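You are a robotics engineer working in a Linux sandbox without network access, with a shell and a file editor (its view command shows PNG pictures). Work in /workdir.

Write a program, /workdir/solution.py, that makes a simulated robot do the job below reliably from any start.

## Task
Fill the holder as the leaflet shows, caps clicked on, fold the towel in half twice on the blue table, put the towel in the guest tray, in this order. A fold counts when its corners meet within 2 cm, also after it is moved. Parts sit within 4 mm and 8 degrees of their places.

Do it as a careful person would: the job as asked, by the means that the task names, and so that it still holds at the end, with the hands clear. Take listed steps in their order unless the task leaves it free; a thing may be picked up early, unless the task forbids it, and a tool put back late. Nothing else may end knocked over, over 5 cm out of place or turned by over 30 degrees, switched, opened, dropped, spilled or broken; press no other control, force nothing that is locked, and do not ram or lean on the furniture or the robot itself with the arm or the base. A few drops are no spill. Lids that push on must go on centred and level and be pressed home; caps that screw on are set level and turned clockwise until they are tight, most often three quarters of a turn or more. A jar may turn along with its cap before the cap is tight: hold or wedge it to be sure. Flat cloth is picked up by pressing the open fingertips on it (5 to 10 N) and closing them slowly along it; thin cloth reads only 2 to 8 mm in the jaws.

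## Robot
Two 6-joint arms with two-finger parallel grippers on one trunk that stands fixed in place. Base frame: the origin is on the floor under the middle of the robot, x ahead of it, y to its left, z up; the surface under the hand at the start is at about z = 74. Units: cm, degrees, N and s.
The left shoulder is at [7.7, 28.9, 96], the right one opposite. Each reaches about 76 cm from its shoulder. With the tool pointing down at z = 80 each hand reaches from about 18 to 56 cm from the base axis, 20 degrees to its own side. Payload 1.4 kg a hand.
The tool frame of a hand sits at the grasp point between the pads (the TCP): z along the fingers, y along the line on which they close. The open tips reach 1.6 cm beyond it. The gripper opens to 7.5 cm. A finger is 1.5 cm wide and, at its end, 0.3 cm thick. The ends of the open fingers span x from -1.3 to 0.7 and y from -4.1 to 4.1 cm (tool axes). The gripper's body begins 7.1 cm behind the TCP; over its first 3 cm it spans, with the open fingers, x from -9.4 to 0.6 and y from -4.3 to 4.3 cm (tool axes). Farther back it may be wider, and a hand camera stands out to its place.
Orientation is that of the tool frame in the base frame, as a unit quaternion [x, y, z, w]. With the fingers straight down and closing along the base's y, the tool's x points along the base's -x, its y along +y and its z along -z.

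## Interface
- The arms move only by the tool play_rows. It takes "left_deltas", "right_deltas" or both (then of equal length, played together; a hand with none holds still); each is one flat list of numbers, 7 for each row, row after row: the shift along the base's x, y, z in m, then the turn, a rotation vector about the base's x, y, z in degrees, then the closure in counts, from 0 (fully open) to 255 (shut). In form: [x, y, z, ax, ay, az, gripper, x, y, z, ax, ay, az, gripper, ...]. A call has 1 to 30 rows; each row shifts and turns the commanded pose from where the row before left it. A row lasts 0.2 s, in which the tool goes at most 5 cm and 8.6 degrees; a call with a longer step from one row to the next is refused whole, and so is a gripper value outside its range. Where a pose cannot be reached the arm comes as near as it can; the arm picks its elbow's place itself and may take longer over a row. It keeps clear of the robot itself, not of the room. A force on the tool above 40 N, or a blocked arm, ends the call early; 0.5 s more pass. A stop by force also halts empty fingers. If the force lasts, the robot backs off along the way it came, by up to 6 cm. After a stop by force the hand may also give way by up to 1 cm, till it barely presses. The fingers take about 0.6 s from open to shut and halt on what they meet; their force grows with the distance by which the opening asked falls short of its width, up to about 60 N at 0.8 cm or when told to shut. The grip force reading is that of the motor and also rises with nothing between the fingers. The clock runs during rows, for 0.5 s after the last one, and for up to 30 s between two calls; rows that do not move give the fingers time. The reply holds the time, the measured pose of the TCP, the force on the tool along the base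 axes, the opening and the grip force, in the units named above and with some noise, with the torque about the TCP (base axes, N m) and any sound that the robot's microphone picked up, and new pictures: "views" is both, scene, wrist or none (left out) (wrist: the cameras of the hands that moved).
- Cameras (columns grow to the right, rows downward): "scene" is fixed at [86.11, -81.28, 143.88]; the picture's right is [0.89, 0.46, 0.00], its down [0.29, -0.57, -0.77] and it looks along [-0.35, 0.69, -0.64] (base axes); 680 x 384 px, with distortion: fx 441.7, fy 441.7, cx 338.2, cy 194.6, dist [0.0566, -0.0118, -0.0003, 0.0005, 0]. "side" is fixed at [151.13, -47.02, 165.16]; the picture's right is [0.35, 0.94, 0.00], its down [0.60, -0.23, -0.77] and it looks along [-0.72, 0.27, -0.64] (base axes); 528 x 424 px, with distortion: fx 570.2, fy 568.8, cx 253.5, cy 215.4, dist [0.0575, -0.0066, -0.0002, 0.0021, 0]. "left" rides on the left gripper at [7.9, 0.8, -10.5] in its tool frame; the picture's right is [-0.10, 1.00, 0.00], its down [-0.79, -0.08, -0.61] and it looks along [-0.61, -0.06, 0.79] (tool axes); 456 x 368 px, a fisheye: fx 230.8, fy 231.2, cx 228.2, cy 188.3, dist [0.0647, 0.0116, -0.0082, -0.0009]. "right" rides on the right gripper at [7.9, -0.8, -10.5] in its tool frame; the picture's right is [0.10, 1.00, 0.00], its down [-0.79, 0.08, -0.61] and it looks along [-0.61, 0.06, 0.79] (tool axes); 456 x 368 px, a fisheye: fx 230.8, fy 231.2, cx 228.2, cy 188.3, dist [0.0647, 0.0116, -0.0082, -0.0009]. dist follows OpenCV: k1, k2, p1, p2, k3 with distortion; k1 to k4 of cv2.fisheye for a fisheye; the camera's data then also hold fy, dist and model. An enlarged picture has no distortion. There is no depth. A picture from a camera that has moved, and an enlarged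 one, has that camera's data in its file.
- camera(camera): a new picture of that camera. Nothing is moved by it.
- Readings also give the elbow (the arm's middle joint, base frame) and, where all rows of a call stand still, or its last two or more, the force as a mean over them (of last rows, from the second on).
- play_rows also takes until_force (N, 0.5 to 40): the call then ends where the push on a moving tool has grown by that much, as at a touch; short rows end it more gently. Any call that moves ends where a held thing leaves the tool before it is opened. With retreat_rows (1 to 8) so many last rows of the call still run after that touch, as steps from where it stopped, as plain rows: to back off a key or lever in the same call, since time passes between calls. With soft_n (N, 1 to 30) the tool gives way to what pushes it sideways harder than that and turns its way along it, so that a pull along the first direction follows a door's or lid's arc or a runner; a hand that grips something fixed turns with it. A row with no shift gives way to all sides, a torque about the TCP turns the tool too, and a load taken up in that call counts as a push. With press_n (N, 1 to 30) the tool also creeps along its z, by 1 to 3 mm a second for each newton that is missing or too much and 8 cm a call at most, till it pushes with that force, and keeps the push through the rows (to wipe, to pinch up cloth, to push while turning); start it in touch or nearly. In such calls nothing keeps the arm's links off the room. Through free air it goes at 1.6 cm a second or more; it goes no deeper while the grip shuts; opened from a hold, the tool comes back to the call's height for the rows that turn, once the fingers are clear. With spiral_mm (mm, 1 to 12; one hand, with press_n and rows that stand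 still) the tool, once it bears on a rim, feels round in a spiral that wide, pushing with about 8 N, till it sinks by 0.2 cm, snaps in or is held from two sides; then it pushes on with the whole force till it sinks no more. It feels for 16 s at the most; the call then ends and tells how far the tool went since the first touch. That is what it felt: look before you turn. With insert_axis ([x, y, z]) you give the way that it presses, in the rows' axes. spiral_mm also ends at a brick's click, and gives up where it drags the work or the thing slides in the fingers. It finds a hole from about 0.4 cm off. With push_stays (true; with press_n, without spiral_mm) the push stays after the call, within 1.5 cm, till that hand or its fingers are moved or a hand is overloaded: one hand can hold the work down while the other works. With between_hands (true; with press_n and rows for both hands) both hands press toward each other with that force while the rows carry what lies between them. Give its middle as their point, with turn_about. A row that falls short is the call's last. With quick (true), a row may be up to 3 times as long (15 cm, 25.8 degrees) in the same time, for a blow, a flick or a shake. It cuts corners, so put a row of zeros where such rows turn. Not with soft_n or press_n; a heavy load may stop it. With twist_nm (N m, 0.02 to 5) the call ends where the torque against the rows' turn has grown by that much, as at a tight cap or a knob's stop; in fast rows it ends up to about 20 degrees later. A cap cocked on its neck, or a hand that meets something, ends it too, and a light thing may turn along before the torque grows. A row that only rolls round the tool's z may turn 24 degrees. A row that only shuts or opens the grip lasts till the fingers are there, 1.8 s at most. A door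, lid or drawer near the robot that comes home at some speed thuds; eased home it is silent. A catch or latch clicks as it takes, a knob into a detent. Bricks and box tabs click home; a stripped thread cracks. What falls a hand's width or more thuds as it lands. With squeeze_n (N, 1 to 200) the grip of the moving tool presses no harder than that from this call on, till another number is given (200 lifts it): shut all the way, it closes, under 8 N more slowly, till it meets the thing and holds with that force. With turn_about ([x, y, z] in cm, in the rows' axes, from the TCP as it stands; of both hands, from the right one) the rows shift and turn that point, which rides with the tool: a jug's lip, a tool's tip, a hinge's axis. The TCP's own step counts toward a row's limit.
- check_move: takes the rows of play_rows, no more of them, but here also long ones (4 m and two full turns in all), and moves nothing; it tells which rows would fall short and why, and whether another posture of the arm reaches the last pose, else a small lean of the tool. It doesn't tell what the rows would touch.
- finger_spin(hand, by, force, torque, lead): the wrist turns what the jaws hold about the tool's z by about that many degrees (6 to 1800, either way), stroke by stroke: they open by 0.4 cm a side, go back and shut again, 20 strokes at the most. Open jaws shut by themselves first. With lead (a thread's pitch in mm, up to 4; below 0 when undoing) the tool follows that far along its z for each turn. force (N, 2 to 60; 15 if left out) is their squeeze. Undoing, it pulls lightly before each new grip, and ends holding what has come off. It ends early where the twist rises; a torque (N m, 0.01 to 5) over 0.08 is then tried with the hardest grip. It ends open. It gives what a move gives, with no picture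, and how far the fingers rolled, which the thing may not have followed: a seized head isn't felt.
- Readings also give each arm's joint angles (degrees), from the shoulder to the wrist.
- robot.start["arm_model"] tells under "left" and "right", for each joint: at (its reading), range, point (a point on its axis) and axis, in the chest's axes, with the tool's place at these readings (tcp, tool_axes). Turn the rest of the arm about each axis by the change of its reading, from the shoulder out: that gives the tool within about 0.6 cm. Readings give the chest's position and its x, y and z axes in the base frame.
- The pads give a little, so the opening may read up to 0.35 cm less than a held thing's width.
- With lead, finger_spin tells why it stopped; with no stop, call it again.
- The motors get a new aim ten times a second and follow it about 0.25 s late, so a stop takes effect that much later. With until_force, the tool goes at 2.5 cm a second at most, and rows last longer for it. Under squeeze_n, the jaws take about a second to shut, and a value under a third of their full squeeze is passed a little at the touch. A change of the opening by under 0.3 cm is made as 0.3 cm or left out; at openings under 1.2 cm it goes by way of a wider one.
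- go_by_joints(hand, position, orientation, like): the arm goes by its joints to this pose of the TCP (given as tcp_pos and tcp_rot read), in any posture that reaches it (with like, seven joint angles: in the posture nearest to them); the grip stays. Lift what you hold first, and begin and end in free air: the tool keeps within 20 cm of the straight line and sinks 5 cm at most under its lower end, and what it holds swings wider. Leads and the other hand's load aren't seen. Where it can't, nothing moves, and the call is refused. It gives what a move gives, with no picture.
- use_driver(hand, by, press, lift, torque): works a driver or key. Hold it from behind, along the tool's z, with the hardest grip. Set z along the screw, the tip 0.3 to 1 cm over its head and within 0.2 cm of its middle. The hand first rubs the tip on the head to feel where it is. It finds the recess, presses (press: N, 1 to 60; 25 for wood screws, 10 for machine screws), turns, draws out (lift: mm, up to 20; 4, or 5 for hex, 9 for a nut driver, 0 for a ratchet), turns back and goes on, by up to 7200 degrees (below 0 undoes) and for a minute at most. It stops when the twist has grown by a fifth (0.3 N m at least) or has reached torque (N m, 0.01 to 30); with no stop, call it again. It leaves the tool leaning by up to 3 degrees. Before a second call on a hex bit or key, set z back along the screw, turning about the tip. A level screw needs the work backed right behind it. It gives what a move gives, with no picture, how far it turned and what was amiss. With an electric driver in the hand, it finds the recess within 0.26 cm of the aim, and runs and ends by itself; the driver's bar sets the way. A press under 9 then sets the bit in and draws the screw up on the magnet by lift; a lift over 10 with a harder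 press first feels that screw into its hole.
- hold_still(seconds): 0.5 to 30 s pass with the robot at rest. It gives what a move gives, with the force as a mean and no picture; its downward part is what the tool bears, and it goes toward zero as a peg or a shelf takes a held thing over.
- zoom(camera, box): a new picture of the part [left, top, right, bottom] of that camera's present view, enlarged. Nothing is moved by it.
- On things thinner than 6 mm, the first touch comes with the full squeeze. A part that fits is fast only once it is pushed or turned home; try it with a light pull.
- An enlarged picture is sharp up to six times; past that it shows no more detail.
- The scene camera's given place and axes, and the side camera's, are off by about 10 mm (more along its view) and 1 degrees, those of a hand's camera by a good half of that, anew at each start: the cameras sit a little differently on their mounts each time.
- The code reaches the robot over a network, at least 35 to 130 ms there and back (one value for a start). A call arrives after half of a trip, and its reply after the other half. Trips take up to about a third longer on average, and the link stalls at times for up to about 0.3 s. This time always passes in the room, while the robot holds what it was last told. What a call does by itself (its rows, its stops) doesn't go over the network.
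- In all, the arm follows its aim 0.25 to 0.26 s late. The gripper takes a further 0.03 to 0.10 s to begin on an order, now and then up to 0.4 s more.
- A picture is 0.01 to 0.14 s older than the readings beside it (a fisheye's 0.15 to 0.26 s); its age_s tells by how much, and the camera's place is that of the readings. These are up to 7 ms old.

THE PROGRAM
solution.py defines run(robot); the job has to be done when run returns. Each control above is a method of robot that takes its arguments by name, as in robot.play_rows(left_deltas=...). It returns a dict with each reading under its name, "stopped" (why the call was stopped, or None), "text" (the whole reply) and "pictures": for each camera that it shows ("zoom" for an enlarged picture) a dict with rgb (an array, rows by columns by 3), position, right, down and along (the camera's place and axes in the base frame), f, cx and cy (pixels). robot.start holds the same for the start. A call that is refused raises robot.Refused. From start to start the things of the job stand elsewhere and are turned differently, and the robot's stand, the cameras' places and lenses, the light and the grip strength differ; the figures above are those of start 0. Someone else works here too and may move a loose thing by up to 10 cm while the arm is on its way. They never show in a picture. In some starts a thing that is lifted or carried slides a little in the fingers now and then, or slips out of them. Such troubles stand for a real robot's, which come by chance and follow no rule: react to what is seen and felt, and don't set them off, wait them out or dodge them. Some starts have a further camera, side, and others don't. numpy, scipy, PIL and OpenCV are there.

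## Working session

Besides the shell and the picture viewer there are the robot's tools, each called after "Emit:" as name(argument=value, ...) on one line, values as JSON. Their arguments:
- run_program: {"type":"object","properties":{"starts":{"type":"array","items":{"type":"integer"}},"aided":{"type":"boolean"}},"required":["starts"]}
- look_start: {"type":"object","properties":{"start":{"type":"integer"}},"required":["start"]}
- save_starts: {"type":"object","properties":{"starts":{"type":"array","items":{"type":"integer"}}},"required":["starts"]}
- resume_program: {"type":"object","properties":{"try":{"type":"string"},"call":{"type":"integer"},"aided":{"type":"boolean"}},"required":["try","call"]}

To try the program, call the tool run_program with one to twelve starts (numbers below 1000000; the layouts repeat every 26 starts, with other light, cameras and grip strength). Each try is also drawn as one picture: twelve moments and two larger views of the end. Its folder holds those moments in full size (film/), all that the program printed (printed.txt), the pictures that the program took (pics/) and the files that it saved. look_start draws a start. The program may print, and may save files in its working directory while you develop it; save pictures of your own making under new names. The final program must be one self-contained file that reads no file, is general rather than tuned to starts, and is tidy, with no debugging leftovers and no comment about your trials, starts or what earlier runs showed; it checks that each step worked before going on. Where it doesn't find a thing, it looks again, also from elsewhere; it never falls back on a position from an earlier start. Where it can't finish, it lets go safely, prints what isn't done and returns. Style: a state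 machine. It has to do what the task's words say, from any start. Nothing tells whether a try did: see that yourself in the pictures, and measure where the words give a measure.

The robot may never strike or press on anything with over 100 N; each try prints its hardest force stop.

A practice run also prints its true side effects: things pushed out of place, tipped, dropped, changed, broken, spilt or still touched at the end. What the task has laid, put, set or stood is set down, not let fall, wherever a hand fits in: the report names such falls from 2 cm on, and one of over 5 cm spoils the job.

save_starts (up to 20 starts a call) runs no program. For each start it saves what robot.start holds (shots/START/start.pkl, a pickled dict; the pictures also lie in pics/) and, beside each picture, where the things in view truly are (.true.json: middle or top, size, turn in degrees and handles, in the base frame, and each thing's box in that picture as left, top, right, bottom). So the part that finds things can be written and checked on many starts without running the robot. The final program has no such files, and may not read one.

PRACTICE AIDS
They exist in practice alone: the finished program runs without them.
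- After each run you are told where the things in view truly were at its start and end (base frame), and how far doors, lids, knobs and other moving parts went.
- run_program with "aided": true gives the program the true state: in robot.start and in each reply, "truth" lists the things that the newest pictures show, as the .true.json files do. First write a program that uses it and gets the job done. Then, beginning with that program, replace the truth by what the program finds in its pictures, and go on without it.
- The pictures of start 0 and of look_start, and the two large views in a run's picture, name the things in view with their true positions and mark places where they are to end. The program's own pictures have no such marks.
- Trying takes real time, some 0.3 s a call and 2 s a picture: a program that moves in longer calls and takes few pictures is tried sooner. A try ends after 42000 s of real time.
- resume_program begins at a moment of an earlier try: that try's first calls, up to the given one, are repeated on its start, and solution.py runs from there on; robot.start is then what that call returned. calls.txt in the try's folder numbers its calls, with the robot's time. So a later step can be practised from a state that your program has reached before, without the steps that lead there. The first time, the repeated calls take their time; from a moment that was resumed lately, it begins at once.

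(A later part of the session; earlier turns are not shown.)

View /workdir/v/a.png

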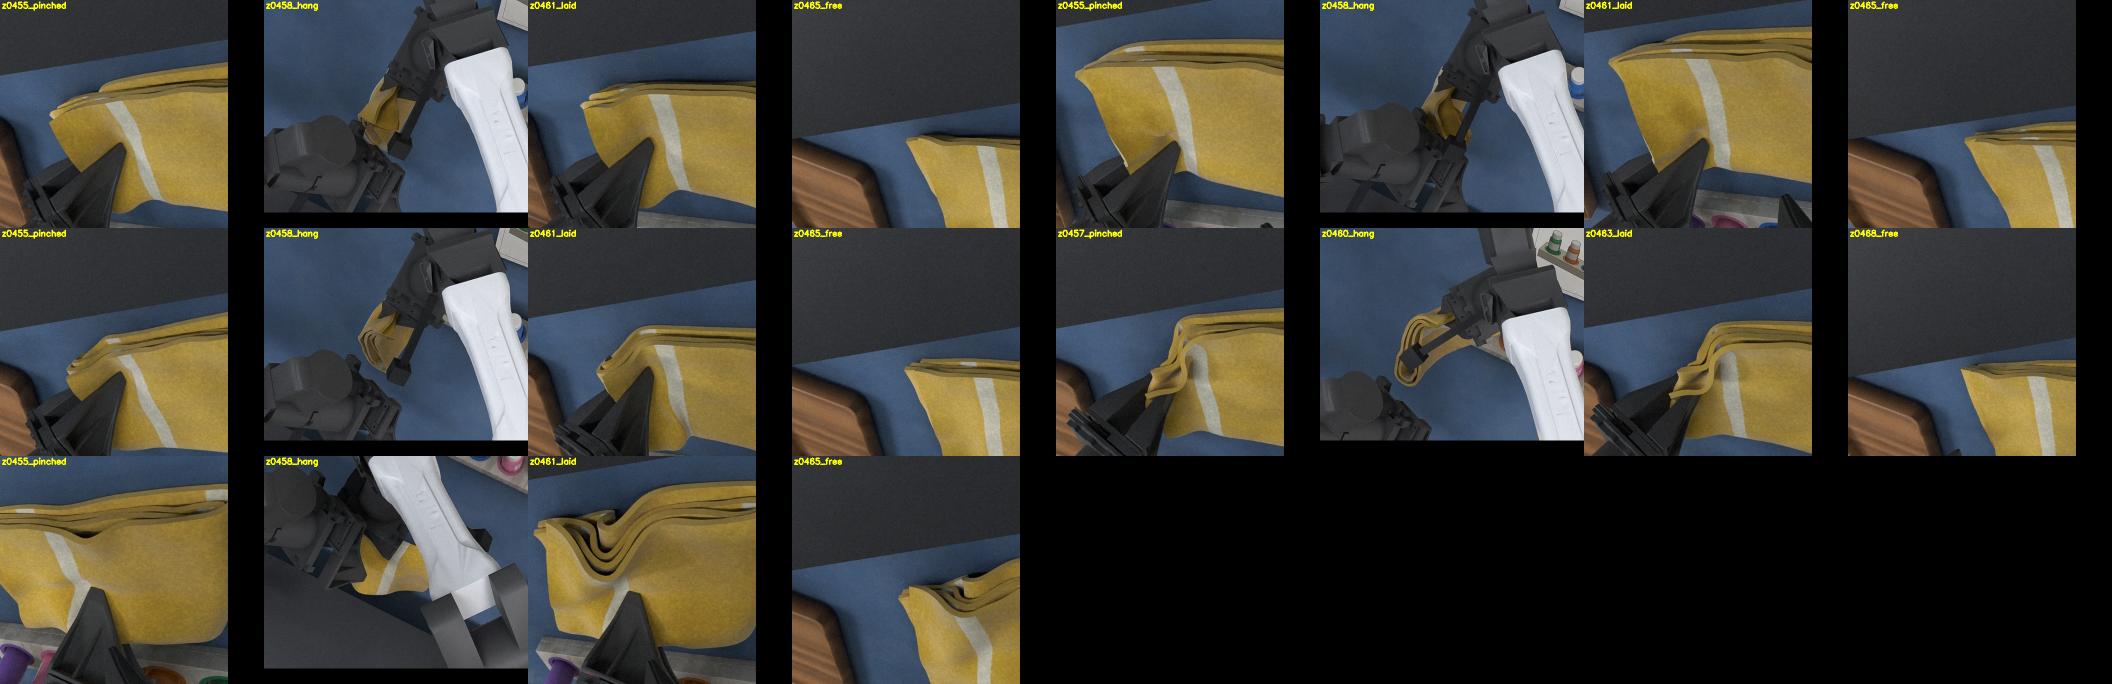

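```bash
cd /workdir && ls && wc -l src/*.py && cat src/h_strokes.py
```

```text
__pycache__
base.py
build.py
cal1.py
cal2.py
cal_obs.pkl
colstat.py
core.py
cs.py
cy.py
dev.py
e1.py
ed.py
f1.py
f2.py
fin.py
ft.py
ft2.py
go1
hdr.py
lay.py
lg
lk.py
log.txt
lw
map.py
mj.py
mjall
mk.py
mock.py
mock2.py
mont.py
ms.py
mv.py
old.txt
old_g_towel.py
p1.py
p10.py
p11.py
p12.py
p13.py
p2.py
p3.py
p4.py
p5.py
p6.py
p7.py
p8.py
p9.py
pf.py
pics
q1.py
q10.py
q11.py
q12.py
q13.py
q14.py
q15.py
q16.py
q17.py
q18.py
q19.py
q2.py
q20.py
q21.py
q22.py
q23.py
q24.py
q25.py
q26.py
q27.py
q28.py
q29.py
q3.py
q30.py
q31.py
q32.py
q33.py
q34.py
q35.py
q4.py
q5.py
q6.py
q7.py
q8.py
q9.py
r1.py
r2.py
r3.py
r3all
r4.py
resume.txt
rp.py
runs
s1.py
s10.py
s11.py
s12.py
s13.py
s14.py
s15.py
s16.py
s17.py
s18.py
s19.py
s2.py
s20.py
s21.py
s22.py
s23.py
s24.py
s3.py
s4.py
s5.py
s6.py
s7.py
s8.py
s9.py
see.py
sh1
shots
solution.py
src
src_016
src_058
src_061
src_062
src_063
src_078
src_080
src_093
st.py
start0
surveys.txt
t1.py
t2.py
tb.py
tb2.py
tb3.py
tl
tr.py
tw.py
v
variants.txt
vw.py
wh.py
x1.py
x2.py
x3.py
x4.py
x5.py
x6.py
x7.py
x_fold1.py
x_transfer.py
xh.py
xv.py
   199 src/a_geometry.py
   421 src/b_vision.py
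   172 src/c_calibration.py
   466 src/d_scene.py
   326 src/e_arm.py
   332 src/f_holder.py
   201 src/g_towel.py
   367 src/h_strokes.py
   316 src/i_folding.py
   317 src/j_job.py
  3117 total
# ---------------------------------------------------------------------------------------------
# Planning the ways of the towel
# ---------------------------------------------------------------------------------------------

NIP = np.array([0.2, 0.0, 1.6])
TILTS = np.arange(-25, 76, 7.5)
SWIVELS_ON_CLOTH = np.arange(-60, 61, 20)
LEANS = np.array([-20, -10, 0, 12, 24, 36, 48])
# Degrees by which the hand's stance may stray: while the cloth lies, bends, hangs from both hands and from one.
FIRM, EASY, FREE, LOOSE = 5, 20, 35, 60
SHAKING_HEIGHTS = (48, 43, 38)
DEAR = 10


class EdgeGrip:
    """A pinch across an edge: one fingertip bears on the cloth, the other sweeps the hem up against it.

    The first rests so high over the table and drags the cloth for a share of the closing. The hand therefore leans more
    and more as it closes: by the degrees given at least, and further where the arm can.
    """

    def __init__(self, layers, along, opening, lean, rest, press=5.0, drag=0.0, clear=1.0, floor=-0.3, rows=8):
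        self.layers, self.along, self.opening, self.lean, self.press, self.clear = layers, along, opening, lean, press, clear
        self.hem, self.gaps = opening - clear, np.linspace(opening, min(1 + 0.3 * layers, 1.6), rows)
        leans = np.degrees(np.arcsin(rest / (self.gaps + 0.3)))
        self.outer_finger = stroke(along, clear - (1 - drag) * (opening - self.gaps), floor, leans, 0)
        self.start = np.array([[min(3.5, along + 2), -1, 10, leans[0], EASY], [along, -self.hem, 0, self.lean, FIRM]])


def stroke(along, outward, height, lean, give):
    """A way for the fingertips in the axes of a corner."""
    return np.stack(np.broadcast_arrays(along, outward, height, lean, give), -1).astype(float)


def first_fold_strokes(grip):
    """Peeling the towel up, laying its lower half away from the robot, and bringing the upper half back.

    The lower edge must meet the table on a shallow slope, or it would roll under.
    """
    angles, radius = np.radians([90, 70, 55, 35, 20, 0]), 12.25 - grip.hem
    peel = stroke(0, -grip.hem - np.array([1, 4]), [6, 14], grip.lean, 10)
    lay = stroke(0, [4, 3, -0.5, -4, -6.5, -10.4, -13.5, -14.5], [27, 25.2, 24, 23, 22, 18.5, 15.5, 12.5], grip.lean, 10)
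    arc = stroke(0, radius * np.cos(angles) - 12.25, 1.7 + 0.9 * radius * np.sin(angles), grip.lean, [10] * 5 + [FIRM])
    return np.r_[grip.start, peel], np.r_[lay, arc]


def second_fold_stroke(grip):
    """The pinch, an arc to the strip's other end, and the way out from under the hem."""
    angles, radius = np.radians(np.arange(18, 181, 18)), LONG / 2 - grip.hem - 1.05
    shares = (1 - np.cos(angles)) / 2
    arc = stroke(grip.along, -grip.hem - 2 * radius * shares, 2.8 * shares + 0.8 * radius * np.sin(angles),
                 np.linspace(grip.lean, 5, 10), [EASY] * 9 + [15])
    return np.r_[grip.start, arc, arc[-1:] + (0, -2.5, 3.5, 0, 0)]


def carry_strokes(grip):
    """Lifting the stack by its corners, and laying it down with the crease first."""
    sunk = np.array([-4, 0, 1.5, 3.5, 6, 10, 14, 17.7])
    ahead = 0.85 * sunk.clip(0) + 4 * (1 - np.exp(-(sunk + 1).clip(0) / 4))
    aside = np.interp(sunk, (2, 17.7), (1.6 * (6.7 - grip.along), 0))
    lift = stroke(grip.along + aside[0] * np.array([0, 0.1, 0.3, 0.6]), -grip.hem - np.array([0, 3, 8, 12]), [5, 11, 17, 23],
                  grip.lean, [10, 15, EASY, EASY])
    lay = stroke(grip.along + aside, ahead - ahead[-1] - 3.2, 19 - sunk, np.linspace(35, 40, 8), [EASY] + [8] * 6 + [FIRM])
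    return np.r_[grip.start, lift], lay


SHEET_GRIP = EdgeGrip(layers=1, along=2.0, opening=4.2, lean=15, rest=0.43)
HEM_GRIP = EdgeGrip(layers=1, along=0.0, opening=3.5, lean=15, rest=0.43)
STRIP_GRIP = EdgeGrip(layers=2, along=6.5, opening=5.0, lean=22, rest=0.8, drag=0.65)
STACK_GRIP = EdgeGrip(layers=4, along=5.0, opening=7.4, lean=26, rest=1.2, press=12.0, drag=0.6, rows=15)
# With both fingertips lightly on the cloth, only its top layer comes along.
TOP_GRIP = EdgeGrip(layers=0, along=2.0, opening=3.2, lean=0, rest=0.0, press=2.0, clear=-1.5, floor=-0.8)
PEEL, FIRST_FOLD = first_fold_strokes(HEM_GRIP)
SECOND_FOLD = second_fold_stroke(STRIP_GRIP)
LIFT_STACK, LAY_STACK = carry_strokes(STACK_GRIP)
# Where the stack hangs before it is laid down, in the axes of the corner to be.
HANGING_STACK = grid([0, 7, 14], [-24.5, -20], [8, 16])


def effort(arm, poses, opening):
    """How awkward poses are for an arm: without end where they are out of reach or something is in the way."""
    angles, slack = arm.reach(poses)
    cost, near = np.full(slack.shape, np.inf), slack > 1
    centres, radii = arm.balls(angles[near], opening)
    over_table = np.where(radii > 1.3, centres[..., 2] - TABLE_Z - 1.5, 9)
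    room = (np.minimum(arm.scene.gap(centres, hollow=True), over_table) - radii) * np.where(radii < 0.7, 2.5, 1)
    room = np.minimum(room.min(-1), arm.body_room(angles[near], opening))
    cost[near] = np.where(room > 0.3, 8 / np.minimum(slack[near], 16) + 1 / np.clip(room, 0.3, 3), np.inf)
    return cost


class Course:
    """An arm's way through frames for its fingertips, priced for each stance (tilt) of the hand.

    At each frame the hand may tilt and swivel from that stance by about the degrees given, and lean more or less.
    """

    def __init__(self, arm, frames, give, opening, swivels=(0,), leans=(0,)):
        stances, choices = grid([0], TILTS), grid(swivels, TILTS, leans)
        holds = turn(0, -choices[:, 2]) @ tool_pose(0 * UP, *choices[:, :2].T) @ shift(-NIP)
        self.options = frames[..., None, :, :] @ holds
        straying = (norm(stances[:, None] - choices[:, :2]) / np.reshape(give, (-1, 1, 1))) ** 2
        leaning = (choices[:, 2] / np.where(place(frames)[..., 2:] > TABLE_Z + 1, 30, 3)) ** 2
        cost = (effort(arm, self.options, opening) + leaning)[..., None, :] + straying
        self.picks, cost = cost.argmin(-1), cost.min(-1)
        self.costs = cost.mean(-2) + 0.3 * cost.max(-2) + abs(TILTS - 10) / 40
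        self.arm, self.cost = arm, self.costs.min(-1)

    @classmethod
    def along(cls, arm, opening, *parts, **freedom):
        """The course for strokes, each given with its corner."""
        frames = np.concatenate([corner.frames(rows) for corner, rows in parts], -3)
        return cls(arm, frames, np.concatenate([rows[:, 4] for _, rows in parts]), opening, **freedom)

    def poses(self, stance=None):
        stance = self.costs.argmin() if stance is None else stance
        if np.isinf(self.costs[stance]):
            raise Trouble(f'the {self.arm.hand} arm has no way with the towel')
        return self.options[np.arange(len(self.options)), self.picks[:, stance]]


def hem_course(arm, facing, *parts, leans=LEANS):
    """The course of a hand that holds the long edge beside a corner; each stroke is given with its corner."""
    course = Course.along(arm, HEM_GRIP.opening, *[(corner.hem(facing), rows) for corner, rows in parts], leans=facing * leans)
    course.facing = facing
    return course


def hanging_course(arm, facing, frames, give=FREE, pinches=np.empty((0, 4, 4)), opening=3.0):
    """A course on which the towel hangs from a hand that faces left (1), right (-1) or about ahead (0)."""
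    freedom = dict(leans=facing * LEANS) if facing else dict(swivels=SWIVELS_ON_CLOTH)
    gives = [FIRM, 10, EASY][:len(pinches)] + [EASY if facing else give] * len(frames)
    course = Course(arm, np.r_[pinches, frames @ turn(2, 90 * facing) @ turn(0, -12 * facing)], gives, opening, **freedom)
    course.facing = facing
    return course


def cheapest(courses):
    return min(courses, key=lambda course: course.cost)


def apart(courses):
    """The least distance between the two arms along their courses."""
    (left, left_radii), (right, right_radii) = (course.arm.balls(course.arm.reach(course.poses())[0], 3.5) for course in courses)
    return (norm(left[:, :, None] - right[:, None]) - left_radii[:, None] - right_radii).min()


def feasible(courses, dearest=DEAR):
    return all(course.cost < dearest for course in courses) and apart(courses) > 2


def room_round(scene, frames, length, depth):
    cloth = carry(frames, grid(np.linspace(0, depth, 6), np.linspace(-0.5, 0.5, 13) * length, [1]))
    return np.minimum(scene.gap(cloth), scene.inset(cloth) - 1.5).min(-1)


def sites(scene, length, depth):
    """Free rectangles on the table, as the middles of their near sides, and the room round them."""
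    along, inset, yaw = grid(np.arange(-33, 25, 3), np.arange(4, 17, 1.5), [-16, -8, 0, 8, 16]).T
    along = along + carry(inverse(scene.table), place(scene.holder))[0]
    frames = scene.table @ shift(np.c_[along, inset, 0 * yaw]) @ turn(2, 90 + yaw)
    room = room_round(scene, frames, length, depth)
    return frames[room > 1.5], room[room > 1.5]


class Berth:
    """An arm's ways of laying a stack in the tray: with its corners at either end, and a little askew if need be."""

    def __init__(self, arm, side):
        end, skew, aside, along = grid([0, 180], np.arange(-24, 25, 8), np.arange(-3.6, 3.7, 1.2), [-1.5, 0, 1.5]).T
        frames = (arm.scene.tray @ turn(2, end) @ shift(np.c_[aside, along, 0 * end]) @ turn(2, skew)
                  @ shift([-SHORT / 4 - 0.7, side * LONG / 4, 0]))
        sideways, hanging = abs(skew) / 6 + abs(aside), carry(frames, HANGING_STACK * (1, side, 1))
        brushing = -np.minimum(body_gap(hanging), arm.scene.gap(hanging)).min(1, initial=0)
        prices = 0.6 * sideways ** 2 + abs(along) / 3 + 4 * brushing
        for allowed in (1.4, 2.8, 4.1):
            fits = sideways < allowed
            self.corners = [Corner(frame, side) for frame in frames[fits]]
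            self.courses = [Course.along(arm, 4, (corner, LAY_STACK), leans=side * LEANS) for corner in self.corners]
            costs = np.array([course.costs for course in self.courses]) + prices[fits, None]
            if costs.min() < DEAR or norm(place(arm.scene.tray) - arm.linkage.base) > 85:
                break
        self.picks, self.costs = costs.argmin(0), costs.min(0)

    def plan(self, stance):
        """The hand's poses, and where the stack's corners will lie."""
        return self.courses[self.picks[stance]].poses(stance), self.corners[self.picks[stance]]


def swing_to(arm, goal):
    """The way to a pose on which the hanging stack keeps off the bottles and the robot, by a bow if need be."""
    shares, ways = np.linspace(0, 1, 13)[1:, None], []
    for delay, inward, lift in grid([1, 3], [-6, 0, 6, 12], [0, 4, 8]):
        angles = arm.angles + (arm.reach(goal)[0] - arm.angles) * shares ** (1, delay, delay, delay, 1, 1)
        poses = arm.drift @ arm.calibration.true_links(arm.hand, angles)[:, 6]
        poses = shift((lift * UP - inward * level(arm.heading_to(place(poses)))) * np.sin(np.pi * shares)) @ poses
        hem = place(poses @ shift(NIP))[:, None] + np.r_[4.5 * CIRCLE, 9 * CIRCLE] - (LONG / 2 + 1) * UP
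        bottles = box_gap(arm.scene.holder, (-13, -1.7, -20), (13, 1.7, CEILING - TABLE_Z), hem)
        room = np.minimum(bottles, body_gap(hem) + 2).min(1).clip(-9, 2.5)
        ways.append((effort(arm, poses, 1.5).clip(0, 50).max() + (delay + abs(inward) + lift) / 12 - room.sum(), poses))
    return min(ways, key=lambda way: way[0])[1]


def hem_costs(arms, edges, rows, leans=LEANS[2::2]):
    """What a stroke costs both arms from the ends of each of these long edges."""
    return sum(np.min([hem_course(arm, facing, (corner, rows), leans=leans).cost for facing in (1, -1)], 0)
               for arm, corner in zip(arms, Corner.pair(edges)))


def folding_site(arms):
    """Where the strip's open side should lie so that all that follows is in reach, and the side of its flap."""
    frames, room = sites(arms[0].scene, LONG + 2, SHORT / 2 + 0.5)
    first = 12 / np.minimum(room, 6) + hem_costs(arms, frames, FIRST_FOLD[[-1]])
    near = first < first.min() + DEAR
    frames, first = frames[near], 12 / np.minimum(room[near], 6) + hem_costs(arms, frames[near], FIRST_FOLD[[0, 7, -1]])
    frames, first = frames[np.isfinite(first)], first[np.isfinite(first)]
    ends, plans = Corner.pair(frames), []
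    for flap, end in (ends, ends[::-1]):
        berths = {arm: Berth(arm, end.side).costs for arm in arms}
        carries = [(Course.along(arm, STACK_GRIP.opening, (end, LIFT_STACK[[1, -1]])).costs + berth).min(-1)
                   for arm, berth in berths.items() if np.isfinite(berth).any()]
        cost = first + np.min(carries, 0, initial=np.inf)
        for index in np.argsort(cost)[:min(40, np.isfinite(cost).sum())]:
            flips = (Corner(flap.pose[index] @ shift([(0, 0, 0), (-2, 0, 0)]), flap.side), SECOND_FOLD[1::2])
            second = np.min([Course.along(arm, STRIP_GRIP.opening, flips).cost for arm in arms], 0).clip(0, (np.inf, DEAR)).mean()
            plans.append((cost[index] + second, index, flap.side))
    cost, index, side = min(plans, default=(np.inf, 0, 0))
    if np.isinf(cost):
        raise Trouble('there is no place to fold the towel')
    return frames[index], side


def spreading_stroke(hang, depth, run_up):
    """Laying a towel that hangs so far from two hands away from the robot; a long run-up keeps its lower edge flat."""
    heights = np.r_[hang + np.array([3, 1.2, -1.6, -4.5]), np.linspace(hang - 8, 2.5, 4)]
    ahead = np.r_[-run_up, 1 - run_up, 5.2 - run_up / 2, 9.3, hang - heights[4:] + (5.3, 5.5, 4.2, 2.5)]
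    return stroke(np.minimum(ahead, depth - 2), 0, heights, 0, FREE)


def spreading_site(arms):
    """The place where the towel can be laid out deepest with its near corners easy to pinch, and that depth."""
    scene, (frames, _) = arms[0].scene, sites(arms[0].scene, LONG + 4, 16)
    pinches = sum(hem_costs(arms, frames @ shift(stray), PEEL[:2], LEANS[2:3]) for stray in ((-2, 1, 0), (3, -1, 0))) / 2
    near = pinches < pinches.min() + DEAR
    frames, pinches, plans = frames[near], pinches[near], []
    for depth in (26, 24, 22, 19, 16):
        room = room_round(scene, frames, LONG + 4, depth)
        for index in np.flatnonzero(room > 1.5):
            plans.append((pinches[index] + 6 / min(room[index], 4) - depth / 2.5, index, depth))
    for _, index, depth in sorted(plans):
        strokes = [corner.frames(spreading_stroke(SHORT - 1.5, depth, 4)) for corner in Corner.pair(frames[index], LONG - 2)]
        if feasible([hanging_course(arm, 0, way) for arm, way in zip(arms, strokes)], DEAR / 2):
            return frames[index], depth
    raise Trouble('there is no place to spread the towel')


def plan_fold(arms, footprint, tips, site, least):
    """Both arms' courses for the first fold and the corners they start from, if a long edge lies flat."""
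    for pair in permutations([tip for tip in tips if tip.flat and tip.corner.score > least], 2):
        left, right = corners = [tip.corner for tip in pair]
        in_line = max(left.points_to(right.point), right.points_to(left.point)) < 30
        if left.side > right.side and in_line and footprint.promise(*pair) > 2:
            courses = [cheapest(hem_course(arm, facing, (corner, PEEL), (end, FIRST_FOLD)) for facing in (1, -1))
                       for arm, corner, end in zip(arms, corners, Corner.pair(site))]
            if feasible(courses):
                return courses, corners
    return None


def course_from(arm, tip, frames, give, other=None, top=None):
    """The easiest course that begins with a pinch at a tip of the towel and goes on through these frames.

    The towel hangs smoothest from a pinch across the edge that leads to the other hand's tip.
    Given the height of the top layer, the hand takes only that.
    """
    def side_for(heading):
        return 1 if wrap(heading - azimuth(frames[0, :3, 0])) > 0 else -1

    def way(grip, nip, outward, price):
        side = side_for(outward)
        return grip, Corner(flat_pose(*nip[:2], outward - 90 * side) @ shift([-grip.along, side * grip.hem, 0]), side), 0, price

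    corner = tip.corner
    ways = [way(TOP_GRIP if top else STRIP_GRIP, tip.point - 4 * level(tip.outward), tip.outward + swing, 2 + abs(swing) / 25)
            for swing in (0, -25, 25, -50, 50)]
    if tip.flat and not top:
        ways.append(way(SHEET_GRIP, place(corner.frames(SHEET_GRIP.start)[1]), corner.heading + 90 * corner.side, 1.5))
    if tip.flat and other and corner.points_to(other.point) < 20:
        ways += [(HEM_GRIP, hem, side_for(hem.heading), -1) for hem in map(corner.hem, (1, -1))]
    courses = []
    for grip, hem, facing, price in ways:
        hem = Corner(raised(hem.pose, top or 0), hem.side)
        pinches = raised(hem.frames(grip.start)[1], np.array([0, 4, 10.5]))
        course = hanging_course(arm, facing, frames, give, pinches, grip.opening + 2)
        fingers = place(hem.frames(stroke(grip.along, np.linspace(-grip.hem, grip.clear, 6), 0, 0, 0)))
        astride_rim = abs(arm.scene.within_tray(fingers)).min() < 1.5
        course.grip, course.hem, course.cost = grip, hem, course.cost + price + DEAR * astride_rim
        courses.append(course)
    return cheapest(courses)


def plan_spread(arms, tips, site):
    """Both arms' courses from a pinch at two tips of the towel to where it hangs over the site."""
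    tips = sorted(tips, key=lambda tip: -tip.point @ site[:3, 1])
    middles = raised(between(edge_between(*tips), site @ shift([-1.5, 0, 0]), [0.1, 0.3, 0.55, 0.8, 1]),
                     np.array([17, 23, 27, 29, 29]))
    ends = Corner.pair(middles, norm(tips[0].point - tips[1].point) - 8)
    courses = [course_from(arm, tip, end.pose, FREE, other) for arm, tip, other, end in zip(arms, tips, tips[::-1], ends)]
    return courses if feasible(courses) else None


def plan_laying(holds, site, depth, span):
    """Courses that lay the hanging towel out: from lower down, less deep, to one side or more steeply if need be.

    The ends of a diagonal are pinched again afterward, so they are kept well off the far things.
    """
    hang = np.clip(LONG * SHORT / (span + 3) - 1.5, 22, 33)
    depth = min(depth, 20) if span > LONG + 1 else depth
    changes = grid([0, 2, 5], [0, 4, 8, 12], [0, 3, -3, 7, -7], [0, 3, 6])
    for lower, shorter, aside, steeper in changes[np.argsort(abs(changes) @ (2, 1, 0.7, 0.6))]:
        way = spreading_stroke(hang - lower, depth - shorter, 7.5 - steeper)
        courses = [hanging_course(hold.arm, hold.facing, end.frames(way))
                   for hold, end in zip(holds, Corner.pair(site @ shift([0, aside, 0]), span))]
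        if feasible(courses):
            return courses
    raise Trouble('there is no room to lay the towel out')


def shaking_lane(scene, site, depth):
    """The ends of a free line across the middle of the spreading site."""
    lanes = carry(site @ shift(grid([min(depth, 22) / 2], [0, 3, -3, 6, -6, 9, -9], [0])), [(0, 24, 0), (0, -24, 0)])
    return lanes[scene.gap(lanes + UP).min(1).clip(0, 6).argmax()]


def halves(lane):
    return np.linspace(*lane, 5)[[[0, 2], [1, 3], [2, 4]]]


def shaking_frames(arm, nip, lanes, height):
    """Ways from a pinch up to where the towel hangs free, and down a slope that lays it out in a lane."""
    shares = np.array([(0.1, 0.1, 0.45), (0.3, 0.3, 0.68), (0.65, 0.65, 0.88), (1, 1, 1)])
    for lane in lanes:
        for start, end in (lane, lane[::-1]):
            points = np.r_[nip + (start + height * UP - nip) * shares, np.linspace(start + height * UP, end + 2 * UP, 7)[1:]]
            yield shift(points) @ turn(2, arm.heading_to(points))


def plan_shake(arms, tips, lanes, top=None):
    """The easiest course that hangs the towel from one of its tips, the first if it can be, and lays it in a lane."""
    for tip in tips:
        for height in SHAKING_HEIGHTS:
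            course = cheapest(course_from(arm, tip, frames, LOOSE, top=top) for arm in arms
                              for frames in shaking_frames(arm, tip.point - 3 * level(tip.outward), lanes, height))
            if course.cost < DEAR:
                return course
    return None


def plan_rescue(arms, lane):
    """The easiest course on which one of the hands that still hold the towel lays it in a lane, or in a part of it."""
    for lanes, height in product(([lane], halves(lane)), SHAKING_HEIGHTS):
        course = cheapest(hanging_course(arm, 0, frames, LOOSE) for arm in arms
                          for frames in shaking_frames(arm, nip_of(arm), lanes, height))
        if course.cost < DEAR:
            return course
    return None
```

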